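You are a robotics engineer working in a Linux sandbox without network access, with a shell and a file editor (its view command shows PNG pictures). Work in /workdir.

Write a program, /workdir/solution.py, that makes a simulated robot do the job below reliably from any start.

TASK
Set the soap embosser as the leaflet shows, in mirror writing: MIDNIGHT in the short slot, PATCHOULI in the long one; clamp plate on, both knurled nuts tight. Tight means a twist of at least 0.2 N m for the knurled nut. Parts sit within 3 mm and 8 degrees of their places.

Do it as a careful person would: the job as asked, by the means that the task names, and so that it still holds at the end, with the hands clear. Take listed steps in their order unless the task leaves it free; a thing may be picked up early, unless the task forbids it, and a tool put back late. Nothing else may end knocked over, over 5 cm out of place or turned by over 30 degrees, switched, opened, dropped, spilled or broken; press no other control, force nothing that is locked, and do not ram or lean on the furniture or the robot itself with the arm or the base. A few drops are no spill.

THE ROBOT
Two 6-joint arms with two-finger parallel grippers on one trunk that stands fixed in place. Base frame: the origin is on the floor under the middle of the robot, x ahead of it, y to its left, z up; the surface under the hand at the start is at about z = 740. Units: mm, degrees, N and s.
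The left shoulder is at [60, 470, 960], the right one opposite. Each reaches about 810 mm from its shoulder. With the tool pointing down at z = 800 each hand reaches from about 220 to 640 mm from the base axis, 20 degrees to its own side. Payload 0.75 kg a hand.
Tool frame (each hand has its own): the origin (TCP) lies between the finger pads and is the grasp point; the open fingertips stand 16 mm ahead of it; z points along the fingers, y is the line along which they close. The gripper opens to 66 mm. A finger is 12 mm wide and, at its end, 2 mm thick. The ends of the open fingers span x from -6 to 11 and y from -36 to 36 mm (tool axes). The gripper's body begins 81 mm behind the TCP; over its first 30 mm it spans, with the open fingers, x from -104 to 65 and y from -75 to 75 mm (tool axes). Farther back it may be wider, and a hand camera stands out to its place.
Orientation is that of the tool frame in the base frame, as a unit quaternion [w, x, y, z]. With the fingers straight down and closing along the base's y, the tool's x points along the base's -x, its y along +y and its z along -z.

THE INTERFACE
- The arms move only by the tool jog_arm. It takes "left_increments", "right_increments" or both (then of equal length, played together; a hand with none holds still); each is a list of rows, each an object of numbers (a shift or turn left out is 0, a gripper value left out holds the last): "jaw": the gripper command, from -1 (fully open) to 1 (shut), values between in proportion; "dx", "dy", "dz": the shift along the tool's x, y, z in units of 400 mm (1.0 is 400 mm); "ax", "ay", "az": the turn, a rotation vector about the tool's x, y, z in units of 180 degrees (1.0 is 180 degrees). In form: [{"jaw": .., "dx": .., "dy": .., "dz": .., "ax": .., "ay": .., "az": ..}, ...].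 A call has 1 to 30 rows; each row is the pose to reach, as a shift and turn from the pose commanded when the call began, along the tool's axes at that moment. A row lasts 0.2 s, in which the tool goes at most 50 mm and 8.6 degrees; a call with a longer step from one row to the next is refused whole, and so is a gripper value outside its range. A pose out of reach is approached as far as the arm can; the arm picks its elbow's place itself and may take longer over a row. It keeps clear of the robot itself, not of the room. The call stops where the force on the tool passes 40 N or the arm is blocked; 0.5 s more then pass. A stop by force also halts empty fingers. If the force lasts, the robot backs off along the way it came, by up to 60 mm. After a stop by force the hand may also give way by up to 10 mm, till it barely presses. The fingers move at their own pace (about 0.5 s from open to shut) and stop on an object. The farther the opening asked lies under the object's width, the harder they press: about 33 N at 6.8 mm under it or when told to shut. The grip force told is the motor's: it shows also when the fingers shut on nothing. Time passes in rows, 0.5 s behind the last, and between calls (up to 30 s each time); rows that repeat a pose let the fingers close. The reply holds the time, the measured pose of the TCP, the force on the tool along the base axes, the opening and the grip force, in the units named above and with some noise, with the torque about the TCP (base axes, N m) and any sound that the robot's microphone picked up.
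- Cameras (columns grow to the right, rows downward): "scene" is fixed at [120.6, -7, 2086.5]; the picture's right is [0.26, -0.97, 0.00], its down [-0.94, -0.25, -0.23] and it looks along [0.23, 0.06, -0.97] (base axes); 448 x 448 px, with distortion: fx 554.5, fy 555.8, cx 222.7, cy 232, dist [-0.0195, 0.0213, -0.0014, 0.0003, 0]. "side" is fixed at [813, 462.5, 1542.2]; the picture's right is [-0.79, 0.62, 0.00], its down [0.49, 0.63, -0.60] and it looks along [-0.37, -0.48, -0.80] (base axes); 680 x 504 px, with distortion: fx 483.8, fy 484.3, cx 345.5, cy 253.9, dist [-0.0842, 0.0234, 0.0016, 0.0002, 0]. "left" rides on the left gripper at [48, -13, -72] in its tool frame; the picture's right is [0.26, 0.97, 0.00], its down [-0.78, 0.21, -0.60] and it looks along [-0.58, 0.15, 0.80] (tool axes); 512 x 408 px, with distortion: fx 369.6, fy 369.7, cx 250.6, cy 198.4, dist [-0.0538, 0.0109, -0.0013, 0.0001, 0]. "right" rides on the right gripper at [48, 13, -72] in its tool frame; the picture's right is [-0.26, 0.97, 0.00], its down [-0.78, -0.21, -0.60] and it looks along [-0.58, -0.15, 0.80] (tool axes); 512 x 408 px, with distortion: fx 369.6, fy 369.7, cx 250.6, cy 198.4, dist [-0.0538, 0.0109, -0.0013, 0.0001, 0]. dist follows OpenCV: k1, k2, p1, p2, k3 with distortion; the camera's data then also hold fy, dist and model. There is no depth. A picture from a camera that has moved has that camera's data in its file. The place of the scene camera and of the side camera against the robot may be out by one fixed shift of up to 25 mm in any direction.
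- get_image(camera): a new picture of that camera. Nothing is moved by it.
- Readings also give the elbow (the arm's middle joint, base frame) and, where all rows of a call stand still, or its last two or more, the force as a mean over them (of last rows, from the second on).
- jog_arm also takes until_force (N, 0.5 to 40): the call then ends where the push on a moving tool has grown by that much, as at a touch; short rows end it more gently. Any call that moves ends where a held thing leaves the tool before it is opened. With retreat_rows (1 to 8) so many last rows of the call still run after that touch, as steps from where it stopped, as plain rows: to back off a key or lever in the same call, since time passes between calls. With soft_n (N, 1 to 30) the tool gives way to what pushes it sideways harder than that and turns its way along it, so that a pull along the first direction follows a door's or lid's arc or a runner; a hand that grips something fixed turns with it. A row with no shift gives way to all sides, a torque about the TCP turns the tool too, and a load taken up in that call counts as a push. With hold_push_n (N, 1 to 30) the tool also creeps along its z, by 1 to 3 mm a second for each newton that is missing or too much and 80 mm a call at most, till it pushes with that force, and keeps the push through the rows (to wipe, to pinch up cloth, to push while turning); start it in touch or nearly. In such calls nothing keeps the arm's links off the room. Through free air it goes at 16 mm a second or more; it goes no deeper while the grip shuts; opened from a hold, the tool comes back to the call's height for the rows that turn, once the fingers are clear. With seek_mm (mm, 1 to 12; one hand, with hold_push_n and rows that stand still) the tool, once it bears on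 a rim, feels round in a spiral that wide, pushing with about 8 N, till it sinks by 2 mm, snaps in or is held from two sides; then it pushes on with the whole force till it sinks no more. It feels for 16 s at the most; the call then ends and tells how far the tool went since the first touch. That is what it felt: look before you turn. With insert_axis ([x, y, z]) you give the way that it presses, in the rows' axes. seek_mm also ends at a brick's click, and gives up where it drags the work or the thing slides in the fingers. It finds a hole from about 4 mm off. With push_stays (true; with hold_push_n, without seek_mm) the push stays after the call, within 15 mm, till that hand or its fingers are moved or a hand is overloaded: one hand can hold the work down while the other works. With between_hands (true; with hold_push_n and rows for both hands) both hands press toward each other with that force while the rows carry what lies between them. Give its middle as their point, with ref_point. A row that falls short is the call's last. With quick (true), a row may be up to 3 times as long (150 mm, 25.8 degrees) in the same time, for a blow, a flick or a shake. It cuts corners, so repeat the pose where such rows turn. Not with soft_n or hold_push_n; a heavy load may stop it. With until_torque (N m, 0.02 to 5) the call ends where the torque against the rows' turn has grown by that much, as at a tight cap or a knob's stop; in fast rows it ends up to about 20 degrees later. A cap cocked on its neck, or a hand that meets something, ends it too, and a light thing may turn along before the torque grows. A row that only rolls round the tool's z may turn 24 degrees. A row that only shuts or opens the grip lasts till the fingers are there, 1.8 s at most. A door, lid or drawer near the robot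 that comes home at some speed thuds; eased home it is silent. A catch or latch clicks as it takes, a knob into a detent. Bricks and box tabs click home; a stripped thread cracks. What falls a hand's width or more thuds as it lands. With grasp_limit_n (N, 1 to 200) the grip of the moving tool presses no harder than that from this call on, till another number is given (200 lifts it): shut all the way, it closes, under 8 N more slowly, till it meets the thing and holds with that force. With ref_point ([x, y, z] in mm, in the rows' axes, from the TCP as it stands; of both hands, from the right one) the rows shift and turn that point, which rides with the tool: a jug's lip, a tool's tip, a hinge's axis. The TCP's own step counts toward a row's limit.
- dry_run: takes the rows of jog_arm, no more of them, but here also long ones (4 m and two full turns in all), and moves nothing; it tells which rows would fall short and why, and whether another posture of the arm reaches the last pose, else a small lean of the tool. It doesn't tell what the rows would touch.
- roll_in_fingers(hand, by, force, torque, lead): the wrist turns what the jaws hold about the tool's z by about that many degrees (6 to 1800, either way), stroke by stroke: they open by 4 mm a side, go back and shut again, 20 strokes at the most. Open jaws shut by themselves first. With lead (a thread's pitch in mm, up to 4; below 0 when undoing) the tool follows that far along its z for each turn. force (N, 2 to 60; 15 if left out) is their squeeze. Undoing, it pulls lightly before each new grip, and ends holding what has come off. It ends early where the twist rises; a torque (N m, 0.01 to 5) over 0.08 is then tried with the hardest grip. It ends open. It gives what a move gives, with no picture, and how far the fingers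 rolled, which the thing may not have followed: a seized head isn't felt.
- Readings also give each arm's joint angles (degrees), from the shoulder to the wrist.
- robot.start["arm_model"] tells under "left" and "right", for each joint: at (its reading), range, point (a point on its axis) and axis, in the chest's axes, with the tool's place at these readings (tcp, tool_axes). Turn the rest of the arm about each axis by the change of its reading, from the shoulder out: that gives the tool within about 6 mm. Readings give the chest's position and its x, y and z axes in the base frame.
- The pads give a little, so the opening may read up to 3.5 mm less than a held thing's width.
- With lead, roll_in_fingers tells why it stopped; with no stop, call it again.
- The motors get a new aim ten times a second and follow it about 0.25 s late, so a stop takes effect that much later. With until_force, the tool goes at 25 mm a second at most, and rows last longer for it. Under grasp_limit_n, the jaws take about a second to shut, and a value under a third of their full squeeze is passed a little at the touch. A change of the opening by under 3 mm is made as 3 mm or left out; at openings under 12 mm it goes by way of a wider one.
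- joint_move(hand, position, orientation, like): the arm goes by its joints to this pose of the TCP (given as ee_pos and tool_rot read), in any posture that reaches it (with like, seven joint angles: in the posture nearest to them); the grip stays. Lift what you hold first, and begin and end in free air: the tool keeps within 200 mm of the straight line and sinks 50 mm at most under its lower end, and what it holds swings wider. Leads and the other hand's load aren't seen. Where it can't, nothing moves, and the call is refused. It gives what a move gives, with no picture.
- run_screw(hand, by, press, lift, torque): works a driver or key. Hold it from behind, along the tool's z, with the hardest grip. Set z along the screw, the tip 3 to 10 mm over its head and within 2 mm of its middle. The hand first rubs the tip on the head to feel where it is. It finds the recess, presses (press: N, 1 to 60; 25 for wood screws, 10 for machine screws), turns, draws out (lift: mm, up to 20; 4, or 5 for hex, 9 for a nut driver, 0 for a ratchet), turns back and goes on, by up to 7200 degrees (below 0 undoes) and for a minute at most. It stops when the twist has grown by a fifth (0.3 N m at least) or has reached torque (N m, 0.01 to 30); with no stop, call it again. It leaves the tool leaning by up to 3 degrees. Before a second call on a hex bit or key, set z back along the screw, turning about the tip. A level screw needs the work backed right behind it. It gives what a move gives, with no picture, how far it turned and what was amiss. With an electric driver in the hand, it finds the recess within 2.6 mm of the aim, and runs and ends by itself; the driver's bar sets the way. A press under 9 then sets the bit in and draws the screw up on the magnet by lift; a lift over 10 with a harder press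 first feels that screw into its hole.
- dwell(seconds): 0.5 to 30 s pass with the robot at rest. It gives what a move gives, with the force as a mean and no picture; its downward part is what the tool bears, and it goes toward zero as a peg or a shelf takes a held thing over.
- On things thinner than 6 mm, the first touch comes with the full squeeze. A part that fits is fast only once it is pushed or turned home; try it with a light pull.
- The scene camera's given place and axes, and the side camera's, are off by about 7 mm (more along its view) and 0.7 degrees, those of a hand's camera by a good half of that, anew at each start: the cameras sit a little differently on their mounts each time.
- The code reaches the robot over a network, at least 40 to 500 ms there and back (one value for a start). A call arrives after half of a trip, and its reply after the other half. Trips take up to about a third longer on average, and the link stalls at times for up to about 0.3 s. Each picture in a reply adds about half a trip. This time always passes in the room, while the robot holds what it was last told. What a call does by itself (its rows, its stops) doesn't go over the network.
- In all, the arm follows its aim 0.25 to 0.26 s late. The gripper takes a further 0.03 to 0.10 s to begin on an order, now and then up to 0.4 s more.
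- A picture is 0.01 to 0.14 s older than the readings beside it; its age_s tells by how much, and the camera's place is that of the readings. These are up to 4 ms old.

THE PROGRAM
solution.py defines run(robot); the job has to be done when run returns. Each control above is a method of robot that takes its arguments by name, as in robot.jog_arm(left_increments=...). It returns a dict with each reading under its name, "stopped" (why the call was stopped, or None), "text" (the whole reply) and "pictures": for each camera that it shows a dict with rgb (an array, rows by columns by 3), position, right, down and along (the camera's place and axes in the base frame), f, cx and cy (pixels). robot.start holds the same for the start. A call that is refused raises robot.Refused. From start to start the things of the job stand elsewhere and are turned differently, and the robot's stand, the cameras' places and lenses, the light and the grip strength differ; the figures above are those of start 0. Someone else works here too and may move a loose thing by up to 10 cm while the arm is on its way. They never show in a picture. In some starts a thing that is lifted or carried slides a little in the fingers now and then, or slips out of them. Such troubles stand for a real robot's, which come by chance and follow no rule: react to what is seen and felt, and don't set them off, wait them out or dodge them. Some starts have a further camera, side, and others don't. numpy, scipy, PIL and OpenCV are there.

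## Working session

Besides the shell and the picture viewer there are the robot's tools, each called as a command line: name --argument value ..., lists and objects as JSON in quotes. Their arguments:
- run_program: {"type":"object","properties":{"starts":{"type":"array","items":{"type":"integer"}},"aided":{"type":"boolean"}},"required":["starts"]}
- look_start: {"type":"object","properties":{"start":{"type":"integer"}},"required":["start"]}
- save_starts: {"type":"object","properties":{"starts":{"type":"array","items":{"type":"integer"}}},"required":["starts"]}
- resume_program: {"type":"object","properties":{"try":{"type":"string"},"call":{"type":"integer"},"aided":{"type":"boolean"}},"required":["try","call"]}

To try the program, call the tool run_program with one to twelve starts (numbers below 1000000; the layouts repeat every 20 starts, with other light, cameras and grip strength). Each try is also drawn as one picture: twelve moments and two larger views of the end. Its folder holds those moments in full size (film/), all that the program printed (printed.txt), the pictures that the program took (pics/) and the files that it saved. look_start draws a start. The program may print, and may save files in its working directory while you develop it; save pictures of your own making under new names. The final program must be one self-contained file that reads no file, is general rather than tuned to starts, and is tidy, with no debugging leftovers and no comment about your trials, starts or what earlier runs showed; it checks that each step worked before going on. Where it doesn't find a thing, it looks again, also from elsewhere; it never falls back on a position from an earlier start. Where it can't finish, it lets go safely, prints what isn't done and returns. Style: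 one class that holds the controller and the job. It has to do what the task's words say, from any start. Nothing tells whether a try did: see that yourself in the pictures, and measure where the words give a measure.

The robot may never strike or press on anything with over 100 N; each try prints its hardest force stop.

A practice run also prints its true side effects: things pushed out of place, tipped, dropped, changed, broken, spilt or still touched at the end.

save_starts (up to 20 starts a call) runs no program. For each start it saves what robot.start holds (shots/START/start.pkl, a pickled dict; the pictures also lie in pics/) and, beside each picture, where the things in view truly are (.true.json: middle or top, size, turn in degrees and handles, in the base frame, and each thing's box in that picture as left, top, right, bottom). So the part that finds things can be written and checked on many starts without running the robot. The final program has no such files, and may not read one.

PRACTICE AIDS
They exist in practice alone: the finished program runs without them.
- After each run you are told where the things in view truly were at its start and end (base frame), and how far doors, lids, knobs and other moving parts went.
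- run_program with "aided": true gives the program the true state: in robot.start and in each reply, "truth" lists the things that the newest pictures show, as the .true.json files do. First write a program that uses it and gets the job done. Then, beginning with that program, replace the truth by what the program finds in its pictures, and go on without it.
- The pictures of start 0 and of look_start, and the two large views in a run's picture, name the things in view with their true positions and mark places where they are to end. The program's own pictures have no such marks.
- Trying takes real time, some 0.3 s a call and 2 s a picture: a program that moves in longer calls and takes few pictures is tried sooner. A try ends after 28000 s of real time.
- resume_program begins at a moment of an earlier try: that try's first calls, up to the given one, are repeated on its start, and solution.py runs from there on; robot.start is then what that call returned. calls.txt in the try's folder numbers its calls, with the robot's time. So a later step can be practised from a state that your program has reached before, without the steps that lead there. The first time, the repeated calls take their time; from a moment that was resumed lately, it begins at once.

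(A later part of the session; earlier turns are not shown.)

```bash
cd /workdir && wc -l dev/*.py && cat solution.py && ls runs | tail -20 && cat dev/devtools.py dev/dv.py dev/nt.sh dev/ed.py
```

```text
    24 dev/cal.py
    12 dev/common.py
    82 dev/devtools.py
    57 dev/dv.py
    11 dev/ed.py
  1731 dev/emb.py
  1501 dev/emb_013.py
    47 dev/geo.py
    24 dev/jl.py
    16 dev/mont.py
     9 dev/prep.py
    46 dev/rb.py
    10 dev/t1.py
    11 dev/t10.py
    11 dev/t2.py
    52 dev/t3.py
    14 dev/t4.py
    58 dev/t5.py
    45 dev/t6.py
    35 dev/t7.py
    37 dev/t8.py
    35 dev/t9.py
    34 dev/vis.py
  3902 total
import sys; sys.path.insert(0,'/workdir/dev')
import emb, devtools, pickle, traceback
from emb import *
def run(robot):
    r=devtools.Recorder(robot); j=devtools.undump('/workdir/runs/011_start1/ck_233.pkl',r); devtools.attach(j,r,233)
    try:
        L,R=j.arms['left'],j.arms['right']
        j.fitted=[j.plate,L.nut,R.nut]
        for a in (L,R): a.nut.way=j.turning_way(a); a.nut.pose=j.on_stud(a.side,a.nut.height); a.nut.home=j.on_stud(a.side,0)[:3,3]
        for a,b in ((R,L),(L,R)):
            mid=b.nut.way.yaws[len(b.nut.way.yaws)//2]
            j.reach_nut(b,mid); j.grip_nut(b,mid)
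            j.reach_nut(a,a.nut.way.yaws[0])
            j.check('hold')
            for i in range(45):
                if not j.stroke(a,until_torque=0.2): break
            j.check('seat')
            y=a.nut.way.yaws[0]; j.grip_nut(a,y); p0=j.tool(a)
            for k in range(12):
                j.swing(a,[y-5*k,y-5*k-5],pace=8)
                j.note('tq',k,heading((j.tool(a)[:3,:3]@p0[:3,:3].T)[:,0]),100*np.array(j.readings[a.name+'_wrist_torque']),*[x[:60] for x in j.readings["text"].split("\n") if not x.startswith(("left", "right", "chest", "t:"))])
                if k%4==3: j.look(a)
            for c in (a,b): j.set_jaws(c,37); j.slide(c,backed_off(j.tool(c),30))
        j.check('end')
    except Exception: traceback.print_exc(file=sys.stdout,limit=-2)
    r.save()
005_start16
005_start19
005_start2
005_start3
005_start4
005_start7
005_start8
005_start9
006_start0
007_start1
007_start3
008_start1
009_start1
009_start3
010_start1
010_start3
011_start0
011_start1
012_start1
013_start1
import pickle, time, traceback, json, glob, os, sys
import numpy as np, cv2
np.set_printoptions(precision=2,suppress=True,linewidth=200)
def strip(r):
    r=dict(r)
    if 'pictures' in r: r['pictures']={c:{k:v for k,v in p.items() if k!='rgb'} for c,p in r['pictures'].items()}
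    return r
class Recorder:
    def __init__(s,robot):
        s.robot=robot; s.start=robot.start; s.Refused=robot.Refused; s.log=[]; s.job=None
    def __getattr__(s,name):
        if name.startswith('__'): raise AttributeError(name)
        def f(**kw):
            t=time.time(); r=getattr(s.robot,name)(**kw)
            why=[fr.name for fr in traceback.extract_stack()[-8:-2]]
            s.log.append(dict(name=name,kw=kw,reply=strip(r),real=time.time()-t,why=why)); return r
        return f
    def save(s,**more): pickle.dump(dict(start=strip(s.start),log=s.log,base=s.__dict__.get('base',0),**more),open('log.pkl','wb'))
def rundir(run):
    return sorted(glob.glob(f'/workdir/runs/{run}'))[0]
class Replay:
    "gives back the recorded replies in order"
    class Refused(Exception): pass
    def __init__(s,run):
        s.dir=rundir(run); s.data=pickle.load(open(s.dir+'/log.pkl','rb')); s.log=s.data['log']; s.i=0
        s.start=s.data['start']
        nums=sorted(int(os.path.basename(f).split('_')[0]) for f in glob.glob(s.dir+'/pics/*.png')); nums=[n for n in nums if n>0]
        s.num=dict(zip([i for i,l in enumerate(s.log) if l['name']=='get_image'],nums))
        for c,p in s.start['pictures'].items(): p['rgb']=s.pic(0,c)
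    def pic(s,n,c): return np.ascontiguousarray(cv2.imread(f'{s.dir}/pics/{n:03d}_{c}.png')[...,::-1])
    def reply(s,i):
        r=dict(s.log[i]['reply'])
        if r.get('pictures'): r['pictures']={c:{**p,'rgb':s.pic(s.num[i],c)} for c,p in r['pictures'].items()}
        return r
    def __getattr__(s,name):
        if name.startswith('__'): raise AttributeError(name)
        def f(**kw):
            if s.i>=len(s.log): raise EOFError
            if s.strict:
                assert s.log[s.i]['name']==name,(s.i,s.log[s.i]['name'],name)
                s.i+=1; return s.reply(s.i-1)
            k=s.i
            while k<len(s.log) and s.log[k]['name']!='get_image': k+=1
            if name=='get_image':
                if k>=len(s.log): raise EOFError
                s.i=k+1; return s.reply(k)
            k-=1
            while s.log[k]['name']=='get_image': k-=1
            return s.reply(k)
        return f
    strict=False

import io
def _shapes():
    import emb
    return {n:getattr(emb,n) for n in ('BOARD','FRAME','PLATE','BLOCK','NUT','BATTENS')}
def dump(job,path,**more):
    S={id(v):k for k,v in _shapes().items()}
    class P(pickle.Pickler):
        def persistent_id(s,o): return S.get(id(o))
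    P(open(path,'wb')).dump({**{k:v for k,v in job.__dict__.items() if k!='robot' and not callable(v)},'readings':strip(job.readings),**more})
def undump(path,robot=None):
    import emb
    S=_shapes()
    class U(pickle.Unpickler):
        def persistent_load(s,k): return S[k]
    j=emb.Embosser.__new__(emb.Embosser); j.__dict__.update(U(open(path,'rb')).load()); j.robot=robot
    if robot is not None: j.readings.update(robot.start)
    return j

def attach(j,r,base=0):
    "notes to a file, numbered by call"
    f=open('notes.txt','w')
    def fmt(w):
        if isinstance(w,(float,np.floating)): return '%.2f'%w
        if isinstance(w,np.ndarray): return '['+' '.join('%.1f'%a for a in w.ravel())+']'
        return str(w)
    r.base=base
    def note(*w): print(base+len(r.log),*map(fmt,w),file=f,flush=True)
    def check(name=''):
        note('CHECK',name); dump(j,f'ck_{base+len(r.log)}.pkl',views=None); r.save()
    j.note=note; j.check=check
import sys; sys.path.insert(0,'/workdir/dev')
import emb,time,pickle; from emb import *; from devtools import *; from common import truth; from mont import mont
def job(run,n=28):
    "the job after its calibration, rebuilt from a recorded try"
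    r=Replay(run); j=Embosser(r); c=pickle.load(open(r.dir+'/cal.pkl','rb'))
    for k,a in j.arms.items(): a.calibration=c['cal'][k]
    j.board,j.frame,j.plate=[Record(shape=s,pose=p) for s,p in zip((BOARD,FRAME,PLATE),c['poses'])]
    r.get_image(camera='scene'); j.views=[]
    for i in [i for i,l in enumerate(r.log) if l['name']=='get_image'][1:n+1]:
        j.call('jog_arm'); j.views.append(j.look(j.arms[r.log[i]['kw']['camera']]))
    j.s=int(r.dir.split('start')[1].split('_')[0])%20
    return j
def true_things(j):
    T=truth(j.s); pl=[t for t in T if 'plate' in t['name']][0]
    F=j.plate.pose@invert(shift(pl['centre'][0],pl['centre'][1],764))
    return [Record(name=t['name'].split()[1].upper(),p=place(F,t['centre']),yaw=t['yaw']+heading(F[:,0]),tilt=t['tilt']) for t in T if t is not pl]
def draw(v,things=(),z=1,box=None,mask=True,hide=True):
    im=v.image[...,::-1].copy()
    if mask: im[v.free<.5]=im[v.free<.5]*.8+[50,0,0]
    x0,y0,x1,y1=box or (0,0,im.shape[1],im.shape[0])
    im=cv2.warpAffine(im,np.array([[z,0,(-x0+.5)*z-.5],[0,z,(-y0+.5)*z-.5]],float),(int((x1-x0)*z),int((y1-y0)*z)),flags=cv2.INTER_CUBIC).clip(0,255).astype(np.uint8)
    for t in things:
        P=place(t.pose,t.shape.points); P=P[visible(v,P,[t] if hide else [])]
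        if len(P):
            for p in (project(v,P)-[x0,y0]+.5)*z-.5: cv2.circle(im,tuple(int(round(a*8)) for a in p),6 if z<3 else 10,(0,0,255),-1,cv2.LINE_AA,3)
    return im
def crop(v,X,things=(),r=22,size=220,**kw):
    c=project(v,np.array(X,float)); h=r*370/np.linalg.norm(v.camera[:3,3]-X)
    return draw(v,things,size/2/h,(c[0]-h,c[1]-h,c[0]+h,c[1]+h),**kw)[:size-1,:size-1]
def scat(x,y,c=None,title='',size=(210,260),yl=None):
    x=np.asarray(x,float); y=np.asarray(y,float); W,H=size; im=np.full((H,W,3),255,np.uint8)
    x0,x1=x.min()-1e-6,x.max()+1e-6; y0,y1=yl or (y.min()-1e-6,y.max()+1e-6)
    c=np.zeros(len(x)) if c is None else np.asarray(c,float); col=cv2.applyColorMap(np.uint8(255*(c-c.min())/(np.ptp(c)+1e-9))[:,None],cv2.COLORMAP_JET)[:,0]
    Y=lambda b:int(H-16-(b-y0)/(y1-y0)*(H-34))
    cv2.line(im,(0,Y(0)),(W,Y(0)),(200,200,200))
    for a,b,k in zip(x,y,col): cv2.circle(im,(int(6+(a-x0)/(x1-x0)*(W-12)),Y(b)),1,k.tolist(),-1)
    cv2.putText(im,'%s y %.1f..%.1f'%(title,y0,y1),(3,12),0,.4,(0,0,0)); cv2.putText(im,'x %.1f..%.1f'%(x0,x1),(3,H-3),0,.4,(0,0,0)); im[:,-1]=0; im[-1]=0
    return im
def viewat(run,call,ck=None):
    "the view that a recorded try took at a call"
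    r=Replay(run); base=r.data.get('base',0); cks=sorted(int(f.split('_')[-1][:-4]) for f in glob.glob(r.dir+'/ck_*.pkl'))
    j=undump(r.dir+'/ck_%d.pkl'%(ck or max([c for c in cks if c<call] or cks[:1])))
    for l in r.log[:call-base]: j.readings.update(l['reply'])
    j.robot=Record(get_image=lambda camera:r.reply(call-base-1))
    return j,j.look(j.arms[r.log[call-base-1]['kw']['camera']])
def bright(im): return (255*(im/max(np.percentile(im,99),1)).clip(0,1)**.6).astype(np.uint8)
def pics(run,calls,cols=3,scale=.8,box=None):
    r=Replay(run); b=r.data.get('base',0); idx=[i for i in r.num if i+1+b in calls] if not isinstance(calls,int) else list(r.num)[calls:]
    ims=[bright(np.ascontiguousarray(list(r.reply(i)['pictures'].values())[0]['rgb'][::-1,::-1,::-1])) for i in idx]
    if box: ims=[im[box[1]:box[3],box[0]:box[2]] for im in ims]
    mont(ims,'/workdir/v/a.png',cols,[i+1+b for i in idx],scale)
def calls(run,lo,hi):
    d=pickle.load(open(rundir(run)+'/log.pkl','rb')); b=d.get('base',0)
    for i,l in enumerate(d['log']):
        if lo<=i+1+b<=hi and l['name']!='get_image':
            r=l['reply']; n='left' if 'left_increments' in l['kw'] or l['kw'].get('hand')=='left' else 'right'
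            print(i+1+b,'/'.join(l['why'][-3:]),r['t'],n[0],r[n+'_ee_pos'],r[n+'_opening'],r[n+'_grasp_force'],r[n+'_contact_force'],r['stopped'] or '',*[x for x in r['text'].split('\n') if not x.startswith(('left','right','chest','t:'))])
#!/bin/bash
cut -c1-150 /workdir/runs/$1/notes.txt | sed -e 's/ \[0\.[0-9] 0\.[0-9] 0\.[0-9] 0\.[0-9] [01]\.[0-9] 0\.[0-9]\]$//' -e 's/-0\.0/0/g;s/\.0\b//g;s/ None//g'
P='/workdir/dev/emb.py'
s=open(P).read()
def sub(a,b,new):
    global s
    assert s.count(a)==1,(a,s.count(a))
    i=s.index(a); k=s.index(b,i) if b else len(s)
    s=s[:i]+new+s[k:]
def rep(a,b):
    global s
    assert s.count(a)==1,(a,s.count(a)); s=s.replace(a,b)
def save(): compile(s,P,'exec'); open(P,'w').write(s)
```

```bash
cd /workdir && sed -n 1,420p dev/emb.py
```

```text
"""Sets the soap embosser: two words in mirror writing, the clamp plate and two knurled nuts."""
from types import SimpleNamespace as Record

import cv2
import numpy as np
from numpy.linalg import inv as invert
from scipy import ndimage
from scipy.optimize import least_squares, linear_sum_assignment
from scipy.spatial import ConvexHull
from scipy.spatial.transform import Rotation

TABLE_Z, BOARD_Z = 740.0, 748.0
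SIDES = {"left": 1, "right": -1}
FULL_OPENING = 66.1
WORDS = {1: "MIDNIGHT", -1: "PATCHOULI"}
TIGHT = 0.2


# Poses are 4 x 4 matrices; lengths are in mm and angles in degrees.

def shift(x=0.0, y=0.0, z=0.0):
    return np.array([[1, 0, 0, x], [0, 1, 0, y], [0, 0, 1, z], [0, 0, 0, 1.0]])


def turn_y(degrees):
    c, s = np.cos(np.radians(degrees)), np.sin(np.radians(degrees))
    return np.array([[c, 0, s, 0], [0, 1, 0, 0], [-s, 0, c, 0], [0, 0, 0, 1.0]])


def turn_z(degrees):
    c, s = np.cos(np.radians(degrees)), np.sin(np.radians(degrees))
    return np.array([[c, -s, 0, 0], [s, c, 0, 0], [0, 0, 1, 0], [0, 0, 0, 1.0]])


def twist(vector):
    """The pose made of a shift and a rotation vector."""
    pose = shift(*vector[:3])
    pose[:3, :3] = cv2.Rodrigues(np.radians(np.asarray(vector[3:], float)))[0]
    return pose


def untwist(pose):
    return np.r_[pose[:3, 3], Rotation.from_matrix(pose[:3, :3]).as_rotvec(degrees=True)]


def place(pose, points):
    return np.asarray(points) @ pose[:3, :3].T + pose[:3, 3]


def heading(vector):
    return np.degrees(np.arctan2(vector[1], vector[0]))


def pointing(yaw, tilt):
    """A tool that points down, leaning about its closing line; a tilt above 0 lowers the camera."""
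    return turn_z(yaw) @ turn_y(180 - tilt)


def grid(xs, ys, zs=(0,)):
    return np.stack(np.meshgrid(xs, ys, zs, indexing="ij"), -1).reshape(-1, 3).astype(float)


def unit(vector):
    return np.asarray(vector) / np.linalg.norm(vector)


def angle(a, b):
    return np.degrees(np.arccos(np.clip(unit(a) @ unit(b), -1, 1)))


def apart(a, b):
    return np.linalg.norm(a[:3, 3] - b[:3, 3])


def level(pose, height):
    """A pose laid flat at a height."""
    return shift(*pose[:2, 3], height) @ turn_z(heading(pose[:, 0]))


def without(things, *some):
    return [thing for thing in things if not any(thing is one for one in some)]


# The arm, seen from its shoulder: waist, shoulder, elbow, forearm roll, wrist pitch, tool roll.

ELBOW, FOREARM, HAND_LENGTH = (60.0, 0.0, 300.0), 300.0, 199.8
JOINT_LOW = np.array([-170, -100, 24, -170, 8, -170])
JOINT_HIGH = np.array([170, 66, 172, 170, 122, 170])


def forward(side, q):
    return (turn_z(-side * q[0]) @ turn_y(q[1]) @ shift(*ELBOW) @ turn_y(q[2]) @ shift(z=FOREARM)
            @ turn_z(-side * q[3]) @ turn_y(q[4]) @ turn_z(-side * q[5]) @ shift(z=HAND_LENGTH))


def inverse(side, pose):
    """Joint angles for a tool pose; the elbow is stretched where the pose is out of reach."""
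    wrist = pose[:3, 3] - HAND_LENGTH * pose[:3, 2]
    upper, crank = np.hypot(ELBOW[0], ELBOW[2]), np.arctan2(ELBOW[0], ELBOW[2])
    bend = np.arccos(np.clip((wrist @ wrist - upper ** 2 - FOREARM ** 2) / (2 * upper * FOREARM), -1, 1))
    lean = np.arctan2(np.hypot(*wrist[:2]), wrist[2])
    lean -= np.arctan2(FOREARM * np.sin(bend), upper + FOREARM * np.cos(bend))
    rest = (turn_z(heading(wrist)) @ turn_y(np.degrees(lean + bend))).T @ pose
    return np.array([-side * heading(wrist), np.degrees(lean - crank), np.degrees(bend + crank),
                     -side * heading(rest[:, 2]), np.degrees(np.arccos(np.clip(rest[2, 2], -1, 1))),
                     -side * heading([-rest[2, 0], rest[2, 1]])])


def jacobian(side, q):
    """How the tool moves, in its own axes, for a degree of each joint."""
    back = invert(forward(side, q))
    return np.array([untwist(back @ forward(side, q + step)) for step in 0.01 * np.eye(6)]).T / 0.01


def leeway(q):
    """How many degrees the joints are from their nearest limit."""
    return min((q - JOINT_LOW).min(), (JOINT_HIGH - q).min())


# Shapes: the edges that a camera can find and the convex solids that hide things or are in the way.

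def rectangle(half_x, half_y, z, x=0.0):
    return np.array([[x - half_x, -half_y, z], [x + half_x, -half_y, z],
                     [x + half_x, half_y, z], [x - half_x, half_y, z]], float)


def circle(radius, z, y=0.0, corners=12):
    angles = np.arange(corners) * 2 * np.pi / corners
    return np.c_[radius * np.cos(angles), y + radius * np.sin(angles), np.full(corners, z)]


def outline(*rings):
    return [edge for ring in rings for edge in zip(ring, np.roll(ring, -1, 0))]


def make_shape(edges, bodies, spacing, **more):
    points, tangents = [], []
    for a, b in edges:
        length = np.linalg.norm(b - a)
        count = max(1, round(length / spacing))
        points += [a + (b - a) * (i + 0.75) / (count + 0.5) for i in range(count)]
        tangents += [(b - a) / length] * count
    bodies = [np.vstack(rings) for rings in bodies]
    solids = [np.unique(ConvexHull(body).equations.round(6), axis=0) for body in bodies]
    corners = np.vstack(bodies)
    return Record(points=np.array(points), tangents=np.array(tangents), solids=solids, bodies=bodies,
                  corners=corners, radius=np.linalg.norm(corners, axis=1).max(), **more)


SLOT_X, STUD_Y, FRAME_HEIGHT, SLOT_DEPTH, STUD_HEIGHT = 16.0, 101.0, 14.0, 6.0, 13.5
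SLOT_HALF = {1: 57.3, -1: 64.3}
BLOCK_WIDTH, FOOT_WIDTH, FOOT_HEIGHT, BLOCK_HEIGHT = 14.0, 19.0, 5.8, 27.0
PLATE_WIDTH, PLATE_THICKNESS = 60.0, 4.0
NUT_RADIUS, NUT_HEAD, NUT_HEIGHT = 12.5, 8.8, 11.9


def board_shape():
    top, bottom = rectangle(120, 280, 0), rectangle(120, 280, TABLE_Z - BOARD_Z)
    return make_shape(outline(top, bottom), [(top, bottom)], 12, face=top, holes=[])


def frame_shape():
    top, bottom = rectangle(32, 118, 0), rectangle(32, 118, -FRAME_HEIGHT)
    slots = [rectangle(10.8, half, 0, row * SLOT_X) for row, half in SLOT_HALF.items()]
    studs = [(circle(3, 0, y, 6), circle(3, STUD_HEIGHT, y, 6)) for y in (-STUD_Y, STUD_Y)]
    return make_shape(outline(top, *slots), [(top, bottom)] + studs, 5, face=top, holes=[])


def plate_shape():
    top, bottom = rectangle(PLATE_WIDTH / 2, 116, 0), rectangle(PLATE_WIDTH / 2, 116, -PLATE_THICKNESS)
    windows = [rectangle(7.65, half - 0.25, 0, row * SLOT_X) for row, half in SLOT_HALF.items()]
    bores = [circle(3.7, 0, y, 8) for y in (-STUD_Y, STUD_Y)]
    return make_shape(outline(top, *windows, *bores), [(top, bottom)], 5, face=top, holes=windows,
                      core=np.zeros((1, 3)), width=PLATE_WIDTH, hold=(0, 0, -4.5), closings=(90, 270),
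                      turns=(-2, -1, 0, 1, 2))


def block_shape():
    """A letter block about its middle: x runs along the word, y up the letter, z towards the letter."""
    body, foot, top = BLOCK_WIDTH / 2, FOOT_WIDTH / 2, BLOCK_HEIGHT / 2
    sole, instep = rectangle(body, foot, -top), rectangle(body, foot, FOOT_HEIGHT - top)
    ankle, shoulder = rectangle(body, body, FOOT_HEIGHT - top), rectangle(body, body, top - 2.2)
    crown = rectangle(body - 0.8, body - 0.8, top)
    edges = outline(sole, shoulder, crown) + outline(instep, ankle)[::2] + [*zip(sole, instep), *zip(ankle, shoulder)]
    attitudes = [turn_z(yaw) for yaw in range(0, 180, 10)]
    attitudes += [turn_z(yaw) @ turn_y(tilt) @ turn_z(roll) for yaw in range(0, 360, 10)
                  for tilt, roll in ((90, 0), (97, 90))]
    return make_shape(edges, [(sole, instep), (ankle, shoulder, crown)], 3.5, attitudes=attitudes,
                      core=grid((-2, 2), (-2, 2), (-4, 2, 8)), width=BLOCK_WIDTH, hold=(0, 0, 1.5),
                      closings=range(0, 360, 90), turns=(-20, -10, 0, 10, 20))


def nut_shape():
    """A knurled nut about the middle of its head, the collar below."""
    top, bottom = circle(NUT_RADIUS, NUT_HEAD / 2, corners=28), circle(NUT_RADIUS, -NUT_HEAD / 2, corners=28)
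    neck, sole = [circle(7.9, z, corners=14) for z in (-NUT_HEAD / 2, NUT_HEAD / 2 - NUT_HEIGHT)]
    attitudes = [np.eye(4), turn_y(180)] + [turn_z(yaw) @ turn_y(tilt) for yaw in range(0, 360, 20)
                                            for tilt in (15, 30, 45, 60, 90, 150)]
    return make_shape(outline(top, bottom, sole, circle(3.3, NUT_HEAD / 2, corners=10)),
                      [(top, bottom), (neck, sole)], 3.5, attitudes=attitudes, core=circle(7, 0),
                      width=2 * NUT_RADIUS, hold=(0, 0, -3.5), closings=range(0, 360, 15), turns=(0,))


def battens_shape():
    return make_shape([], [[rectangle(39, 6, z) + [0, y, 0] for z in (-PLATE_THICKNESS, -16)] for y in (-84, 84)], 5)


BOARD, FRAME, PLATE, BLOCK, NUT = board_shape(), frame_shape(), plate_shape(), block_shape(), nut_shape()
BATTENS = battens_shape()


def distance(points, thing):
    """About how far each point is from a thing; below 0 inside it."""
    local = place(invert(thing.pose), points)
    return np.min([(local @ planes[:, :3].T + planes[:, 3]).max(-1) for planes in thing.shape.solids], 0)


def resting(shape, attitude, x, y, floor):
    return shift(x, y, floor - place(attitude, shape.corners)[:, 2].min()) @ attitude


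# The hand in tool axes. A finger's sections give z, its span in x and its span outward from the opening.

FINGER = np.array([(16, -1, 8.5, 0, 2), (0, -7, 13.5, 0.5, 7), (-20, -15, 19, 1.5, 15.5),
                   (-40, -24, 29, 3, 24), (-55, -29, 32, 4, 25)])
HAND_BOXES = [((-22, -58, -74), (22, 58, -58)), ((-30, -76, -97), (30, 76, -74)), ((40, -27, -93), (67, 27, -70)),
              ((-102, -23, -125), (-85, 23, -105)), ((-112, -23, -150), (-38, 23, -122)),
              ((-45, -40, -220), (35, 40, -120))]
TIP = np.array([3.75, 0, 16])
PLATFORM_X, PLATFORM_Z = 210.0, 838.0


def finger_sections(heights, across):
    sections = [[np.interp(-z, -FINGER[:, 0], column) for column in FINGER.T] for z in heights]
    return np.array([grid(np.linspace(low, high, across), (inner, outer), [z])
                     for z, low, high, inner, outer in sections])


def box_surface(low, high):
    points = grid(*[np.linspace(a, b, 2 + int((b - a) / 18)) for a, b in zip(low, high)])
    return points[((points == low) | (points == high)).any(1)]


FINGER_POINTS = finger_sections([16, 13, 10, 6, 2, -2, -7, -13, -20, -28, -37, -46, -55], 4).reshape(-1, 3)
PALM_POINTS = np.vstack([box_surface(*box) for box in HAND_BOXES])


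def hand_points(opening):
    finger = FINGER_POINTS + [0, opening / 2, 0]
    return np.vstack([finger, finger * [1, -1, 1], PALM_POINTS])


def grip_on(shape, pose, closing, tilt):
    """Where a thing lies in the tool when it is taken with the fingers closing along one of its own directions."""
    across = pose[:3, :3] @ closing
    down = unit(across[2] * across - [0, 0, 1])
    tool = shift(*place(pose, shape.hold) + 2 * down)
    tool[:3, :3] = np.c_[np.cross(across, down), across, down]
    tool = tool @ turn_y(-tilt) @ shift(0 if shape is NUT and tilt == 0 else -TIP[0], 0, -TIP[2])
    lowest = place(tool, hand_points(shape.width + 8)[:2 * len(FINGER_POINTS)])[:, 2].min()
    limit = BOARD_Z + 0.3 if shape is PLATE else place(pose, shape.corners)[:, 2].min() + 2.5
    return invert(shift(*-down * max(0, limit - lowest)) @ tool) @ pose


def backed_off(tool, way):
    """A tool pose drawn back, half upward and half along the fingers."""
    return shift(*way * unit([0, 0, 1] - tool[:3, 2])) @ tool


# Pictures.

def make_view(picture, white=None):
    """A picture with its camera and with how red and how yellow each pixel is, the colour cast taken out."""
    image = picture["rgb"].astype(np.float32)
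    hues = -np.diff(np.log(cv2.GaussianBlur(image, (0, 0), 1.0) + 8))
    if white is None:
        white, bright = np.zeros(2, np.float32), hues[image.max(2) > 60]
        for width in (0.15, 0.12, 0.1, 0.08, 0.06, 0.05):
            white = np.median(bright[(abs(bright - white) < width).all(1)], 0)
    camera = shift(*picture["position"])
    axes = np.array([picture["right"], picture["down"], picture["along"]], float).T
    camera[:3, :3] = Rotation.from_matrix(axes).as_matrix()
    return Record(image=image, camera=camera, free=np.ones(image.shape[:2], np.float32), field=None,
                  red=hues[..., 0] - white[0], yellow=hues[..., 1] - white[1], white=white,
                  focal=np.array([picture["f"], picture.get("fy", picture["f"])]),
                  centre=np.array([picture["cx"], picture["cy"]]) - 0.5,
                  distortion=picture.get("dist", np.zeros(5)))


def project(view, points):
    """Pixels of points; those behind or far beside the camera land outside the picture."""
    local = (points - view.camera[:3, 3]) @ view.camera[:3, :3]
    depth = np.maximum(local[..., 2], 1e-3)
    x, y = np.clip(local[..., 0] / depth, -2, 2), np.clip(local[..., 1] / depth, -2, 2)
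    k1, k2, p1, p2, _ = view.distortion
    r2 = x * x + y * y
    scale = 1 + r2 * (k1 + r2 * k2)
    bent = np.stack([x * scale + 2 * p1 * x * y + p2 * (r2 + 2 * x * x),
                     y * scale + 2 * p2 * x * y + p1 * (r2 + 2 * y * y)], -1)
    return bent * view.focal + view.centre


def sample(image, pixels):
    """Image values at pixels of any shape, 0 outside the picture."""
    grid = pixels.reshape(len(pixels), -1, 2).astype(np.float32)
    return cv2.remap(image, grid, None, cv2.INTER_LINEAR).reshape(pixels.shape[:-1] + image.shape[2:])


def hidden(points, eye, thing_pose, shape):
    """Which points the shape's solids hide from the eye."""
    back = invert(thing_pose)
    points = place(back, points)
    rays = place(back, eye) - points
    rays /= np.linalg.norm(rays, axis=-1, keepdims=True)
    result = np.zeros(points.shape[:-1], bool)
    for planes in shape.solids:
        rate = rays @ planes[:, :3].T
        reach = -(points @ planes[:, :3].T + planes[:, 3] + 0.05) / np.where(rate == 0, 1e-9, rate)
        leave = np.where(rate >= 0, reach, np.inf).min(-1)
        result |= leave - np.where(rate < 0, reach, 0).max(-1).clip(0) > 0.25
    return result


def edge_pixels(view, points, tangents):
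    """Pixels of edge points, the edges' normals there, and how a shift of a point moves its edge."""
    pixels = project(view, points)
    slopes = np.stack([project(view, points + step) - pixels for step in 0.1 * np.eye(3)], -1) / 0.1
    along = np.einsum("nij,nj->ni", slopes, tangents)
    normals = along[:, ::-1] * [1, -1] / (np.linalg.norm(along, axis=1, keepdims=True) + 1e-9)
    return pixels, normals, np.einsum("ni,nij->nj", normals, slopes)


def find_edges(view, pixels, normals, radius):
    """How far along its normal each edge lies in the picture, and whether one was found."""
    steps = np.arange(-radius - 1.5, radius + 1.51, 0.5)
    across = np.array([-1.2, 0, 1.2])[:, None] * (normals[:, ::-1] * [1, -1])[:, None, None]
    lines = pixels[:, None, None] + steps[:, None, None] * normals[:, None, None] + across
    profile = sample(view.image, lines).mean(2)
    slope = np.linalg.norm(profile[:, 4:] - profile[:, :-4], axis=-1)
    contrast = slope / (np.linalg.norm(profile[:, 4:] + profile[:, :-4], axis=-1) / 2 + 25)
    peaks = (slope[:, 1:-1] >= slope[:, :-2]) & (slope[:, 1:-1] > slope[:, 2:])
    score = peaks * contrast[:, 1:-1].clip(0, 0.4) * np.exp(-(steps[3:-3] / radius) ** 2)
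    rows, best = np.arange(len(pixels)), score.argmax(1) + 1
    before, peak, after = slope[rows, best - 1], slope[rows, best], slope[rows, best + 1]
    offsets = steps[best + 2] + 0.25 * (before - after) / np.minimum(before - 2 * peak + after, -1e-6)
    return offsets.clip(-radius, radius), (score.max(1) > 0) & (contrast[rows, best] > 0.04)


def visible(view, points, things):
    seen = sample(view.free, project(view, points)) > 0.99
    for thing in things:
        if seen.any():
            seen[seen] = ~hidden(points[seen], view.camera[:3, 3], thing.pose, thing.shape)
    return seen


def match_edges(view, shape, pose, radius, seen):
    """Pairs the shape's visible edge points with edges of the picture."""
    points = shape.points[seen]
    pixels, normals, slopes = edge_pixels(view, place(pose, points), shape.tangents[seen] @ pose[:3, :3].T)
    offsets, found = find_edges(view, pixels, normals, radius)
    slopes = slopes @ pose[:3, :3]
    effect = np.c_[slopes, np.radians(np.cross(points, slopes))]
    return Record(points=points[found], pixels=(pixels + normals * offsets[:, None])[found],
                  normals=normals[found], offsets=offsets[found], effect=effect[found])


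def fit(shape, guess, views, doubt, radii, others=(), axes=np.eye(4)):
    """Refines a pose on the shape's edges. Doubt is the guess's spread along and about the given axes."""
    root = np.kron(np.eye(2), axes[:3, :3].T @ guess[:3, :3]) / np.reshape(doubt, (6, 1))
    prior = root.T @ root
    result = Record(shape=shape, pose=guess, score=0.0, count=0, spread=np.asarray(doubt, float), letters=None)
    for radius in radii:
        points = place(result.pose, shape.points)
        masks = [visible(view, points, [result, *others]) for view in views]
        result.count = sum(mask.sum() for mask in masks)
        if result.count < 8:
            result.score = 0.0
            break
        matches = [match_edges(view, shape, result.pose, radius, mask)
                   for view, mask in zip(views, masks) if mask.any()]
        effect = np.vstack([match.effect for match in matches])
        offsets = np.concatenate([match.offsets for match in matches])
        moved, step = untwist(invert(guess) @ result.pose), np.zeros(6)
        for scale in np.maximum(radius / np.arange(2, 7), 0.5):
            weights = (0.5 / scale / (1 + ((offsets - effect @ step) / scale) ** 2)) ** 2
            information = effect.T @ (effect * weights[:, None]) + prior
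            step = np.linalg.solve(information, effect.T @ (weights * offsets) - prior @ moved)
        result.pose = result.pose @ twist(step)
        result.score = np.exp(-(offsets - effect @ step) ** 2).sum() / result.count
        result.spread = np.sqrt(np.diag(np.linalg.inv(information)))
    return result


def edge_field(view):
    """How strong an edge each pixel lies on, as a vector of twice the edge's angle."""
    if view.field is None:
        smooth = cv2.GaussianBlur(view.image, (0, 0), 0.8)
        dx, dy = cv2.Sobel(smooth, -1, 1, 0, scale=0.25), cv2.Sobel(smooth, -1, 0, 1, scale=0.25)
        field = np.dstack([(dx * dx - dy * dy).sum(2), (2 * dx * dy).sum(2)])
        power = np.linalg.norm(field, axis=2) + 1e-6
        contrast = np.sqrt(power) / (np.linalg.norm(smooth, axis=2) + 25)
        strength = contrast ** 2 / (contrast ** 2 + 0.12 ** 2)
        view.field = cv2.GaussianBlur(field * (view.free * strength / power)[..., None], (0, 0), 0.8)
    return view.field


def search_edges(shape, poses, offsets, views, others, keep):
    """Tries each pose at each offset and gives the few whose edges agree best with the pictures."""
    results = []
    for pose in poses:
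        points, tangents = place(pose, shape.points), shape.tangents @ pose[:3, :3].T
        total, count = np.zeros(len(offsets)), 10
        for view in views:
            seen = visible(view, points, [Record(pose=pose, shape=shape), *others])
            if seen.any():
                pixels, normals, _ = edge_pixels(view, points[seen], tangents[seen])
                moves = project(view, pose[:3, 3] + offsets) - project(view, pose[:3, 3])
                nx, ny = normals.T
                field = sample(edge_field(view), pixels + moves[:, None]).reshape(len(offsets), -1)
```

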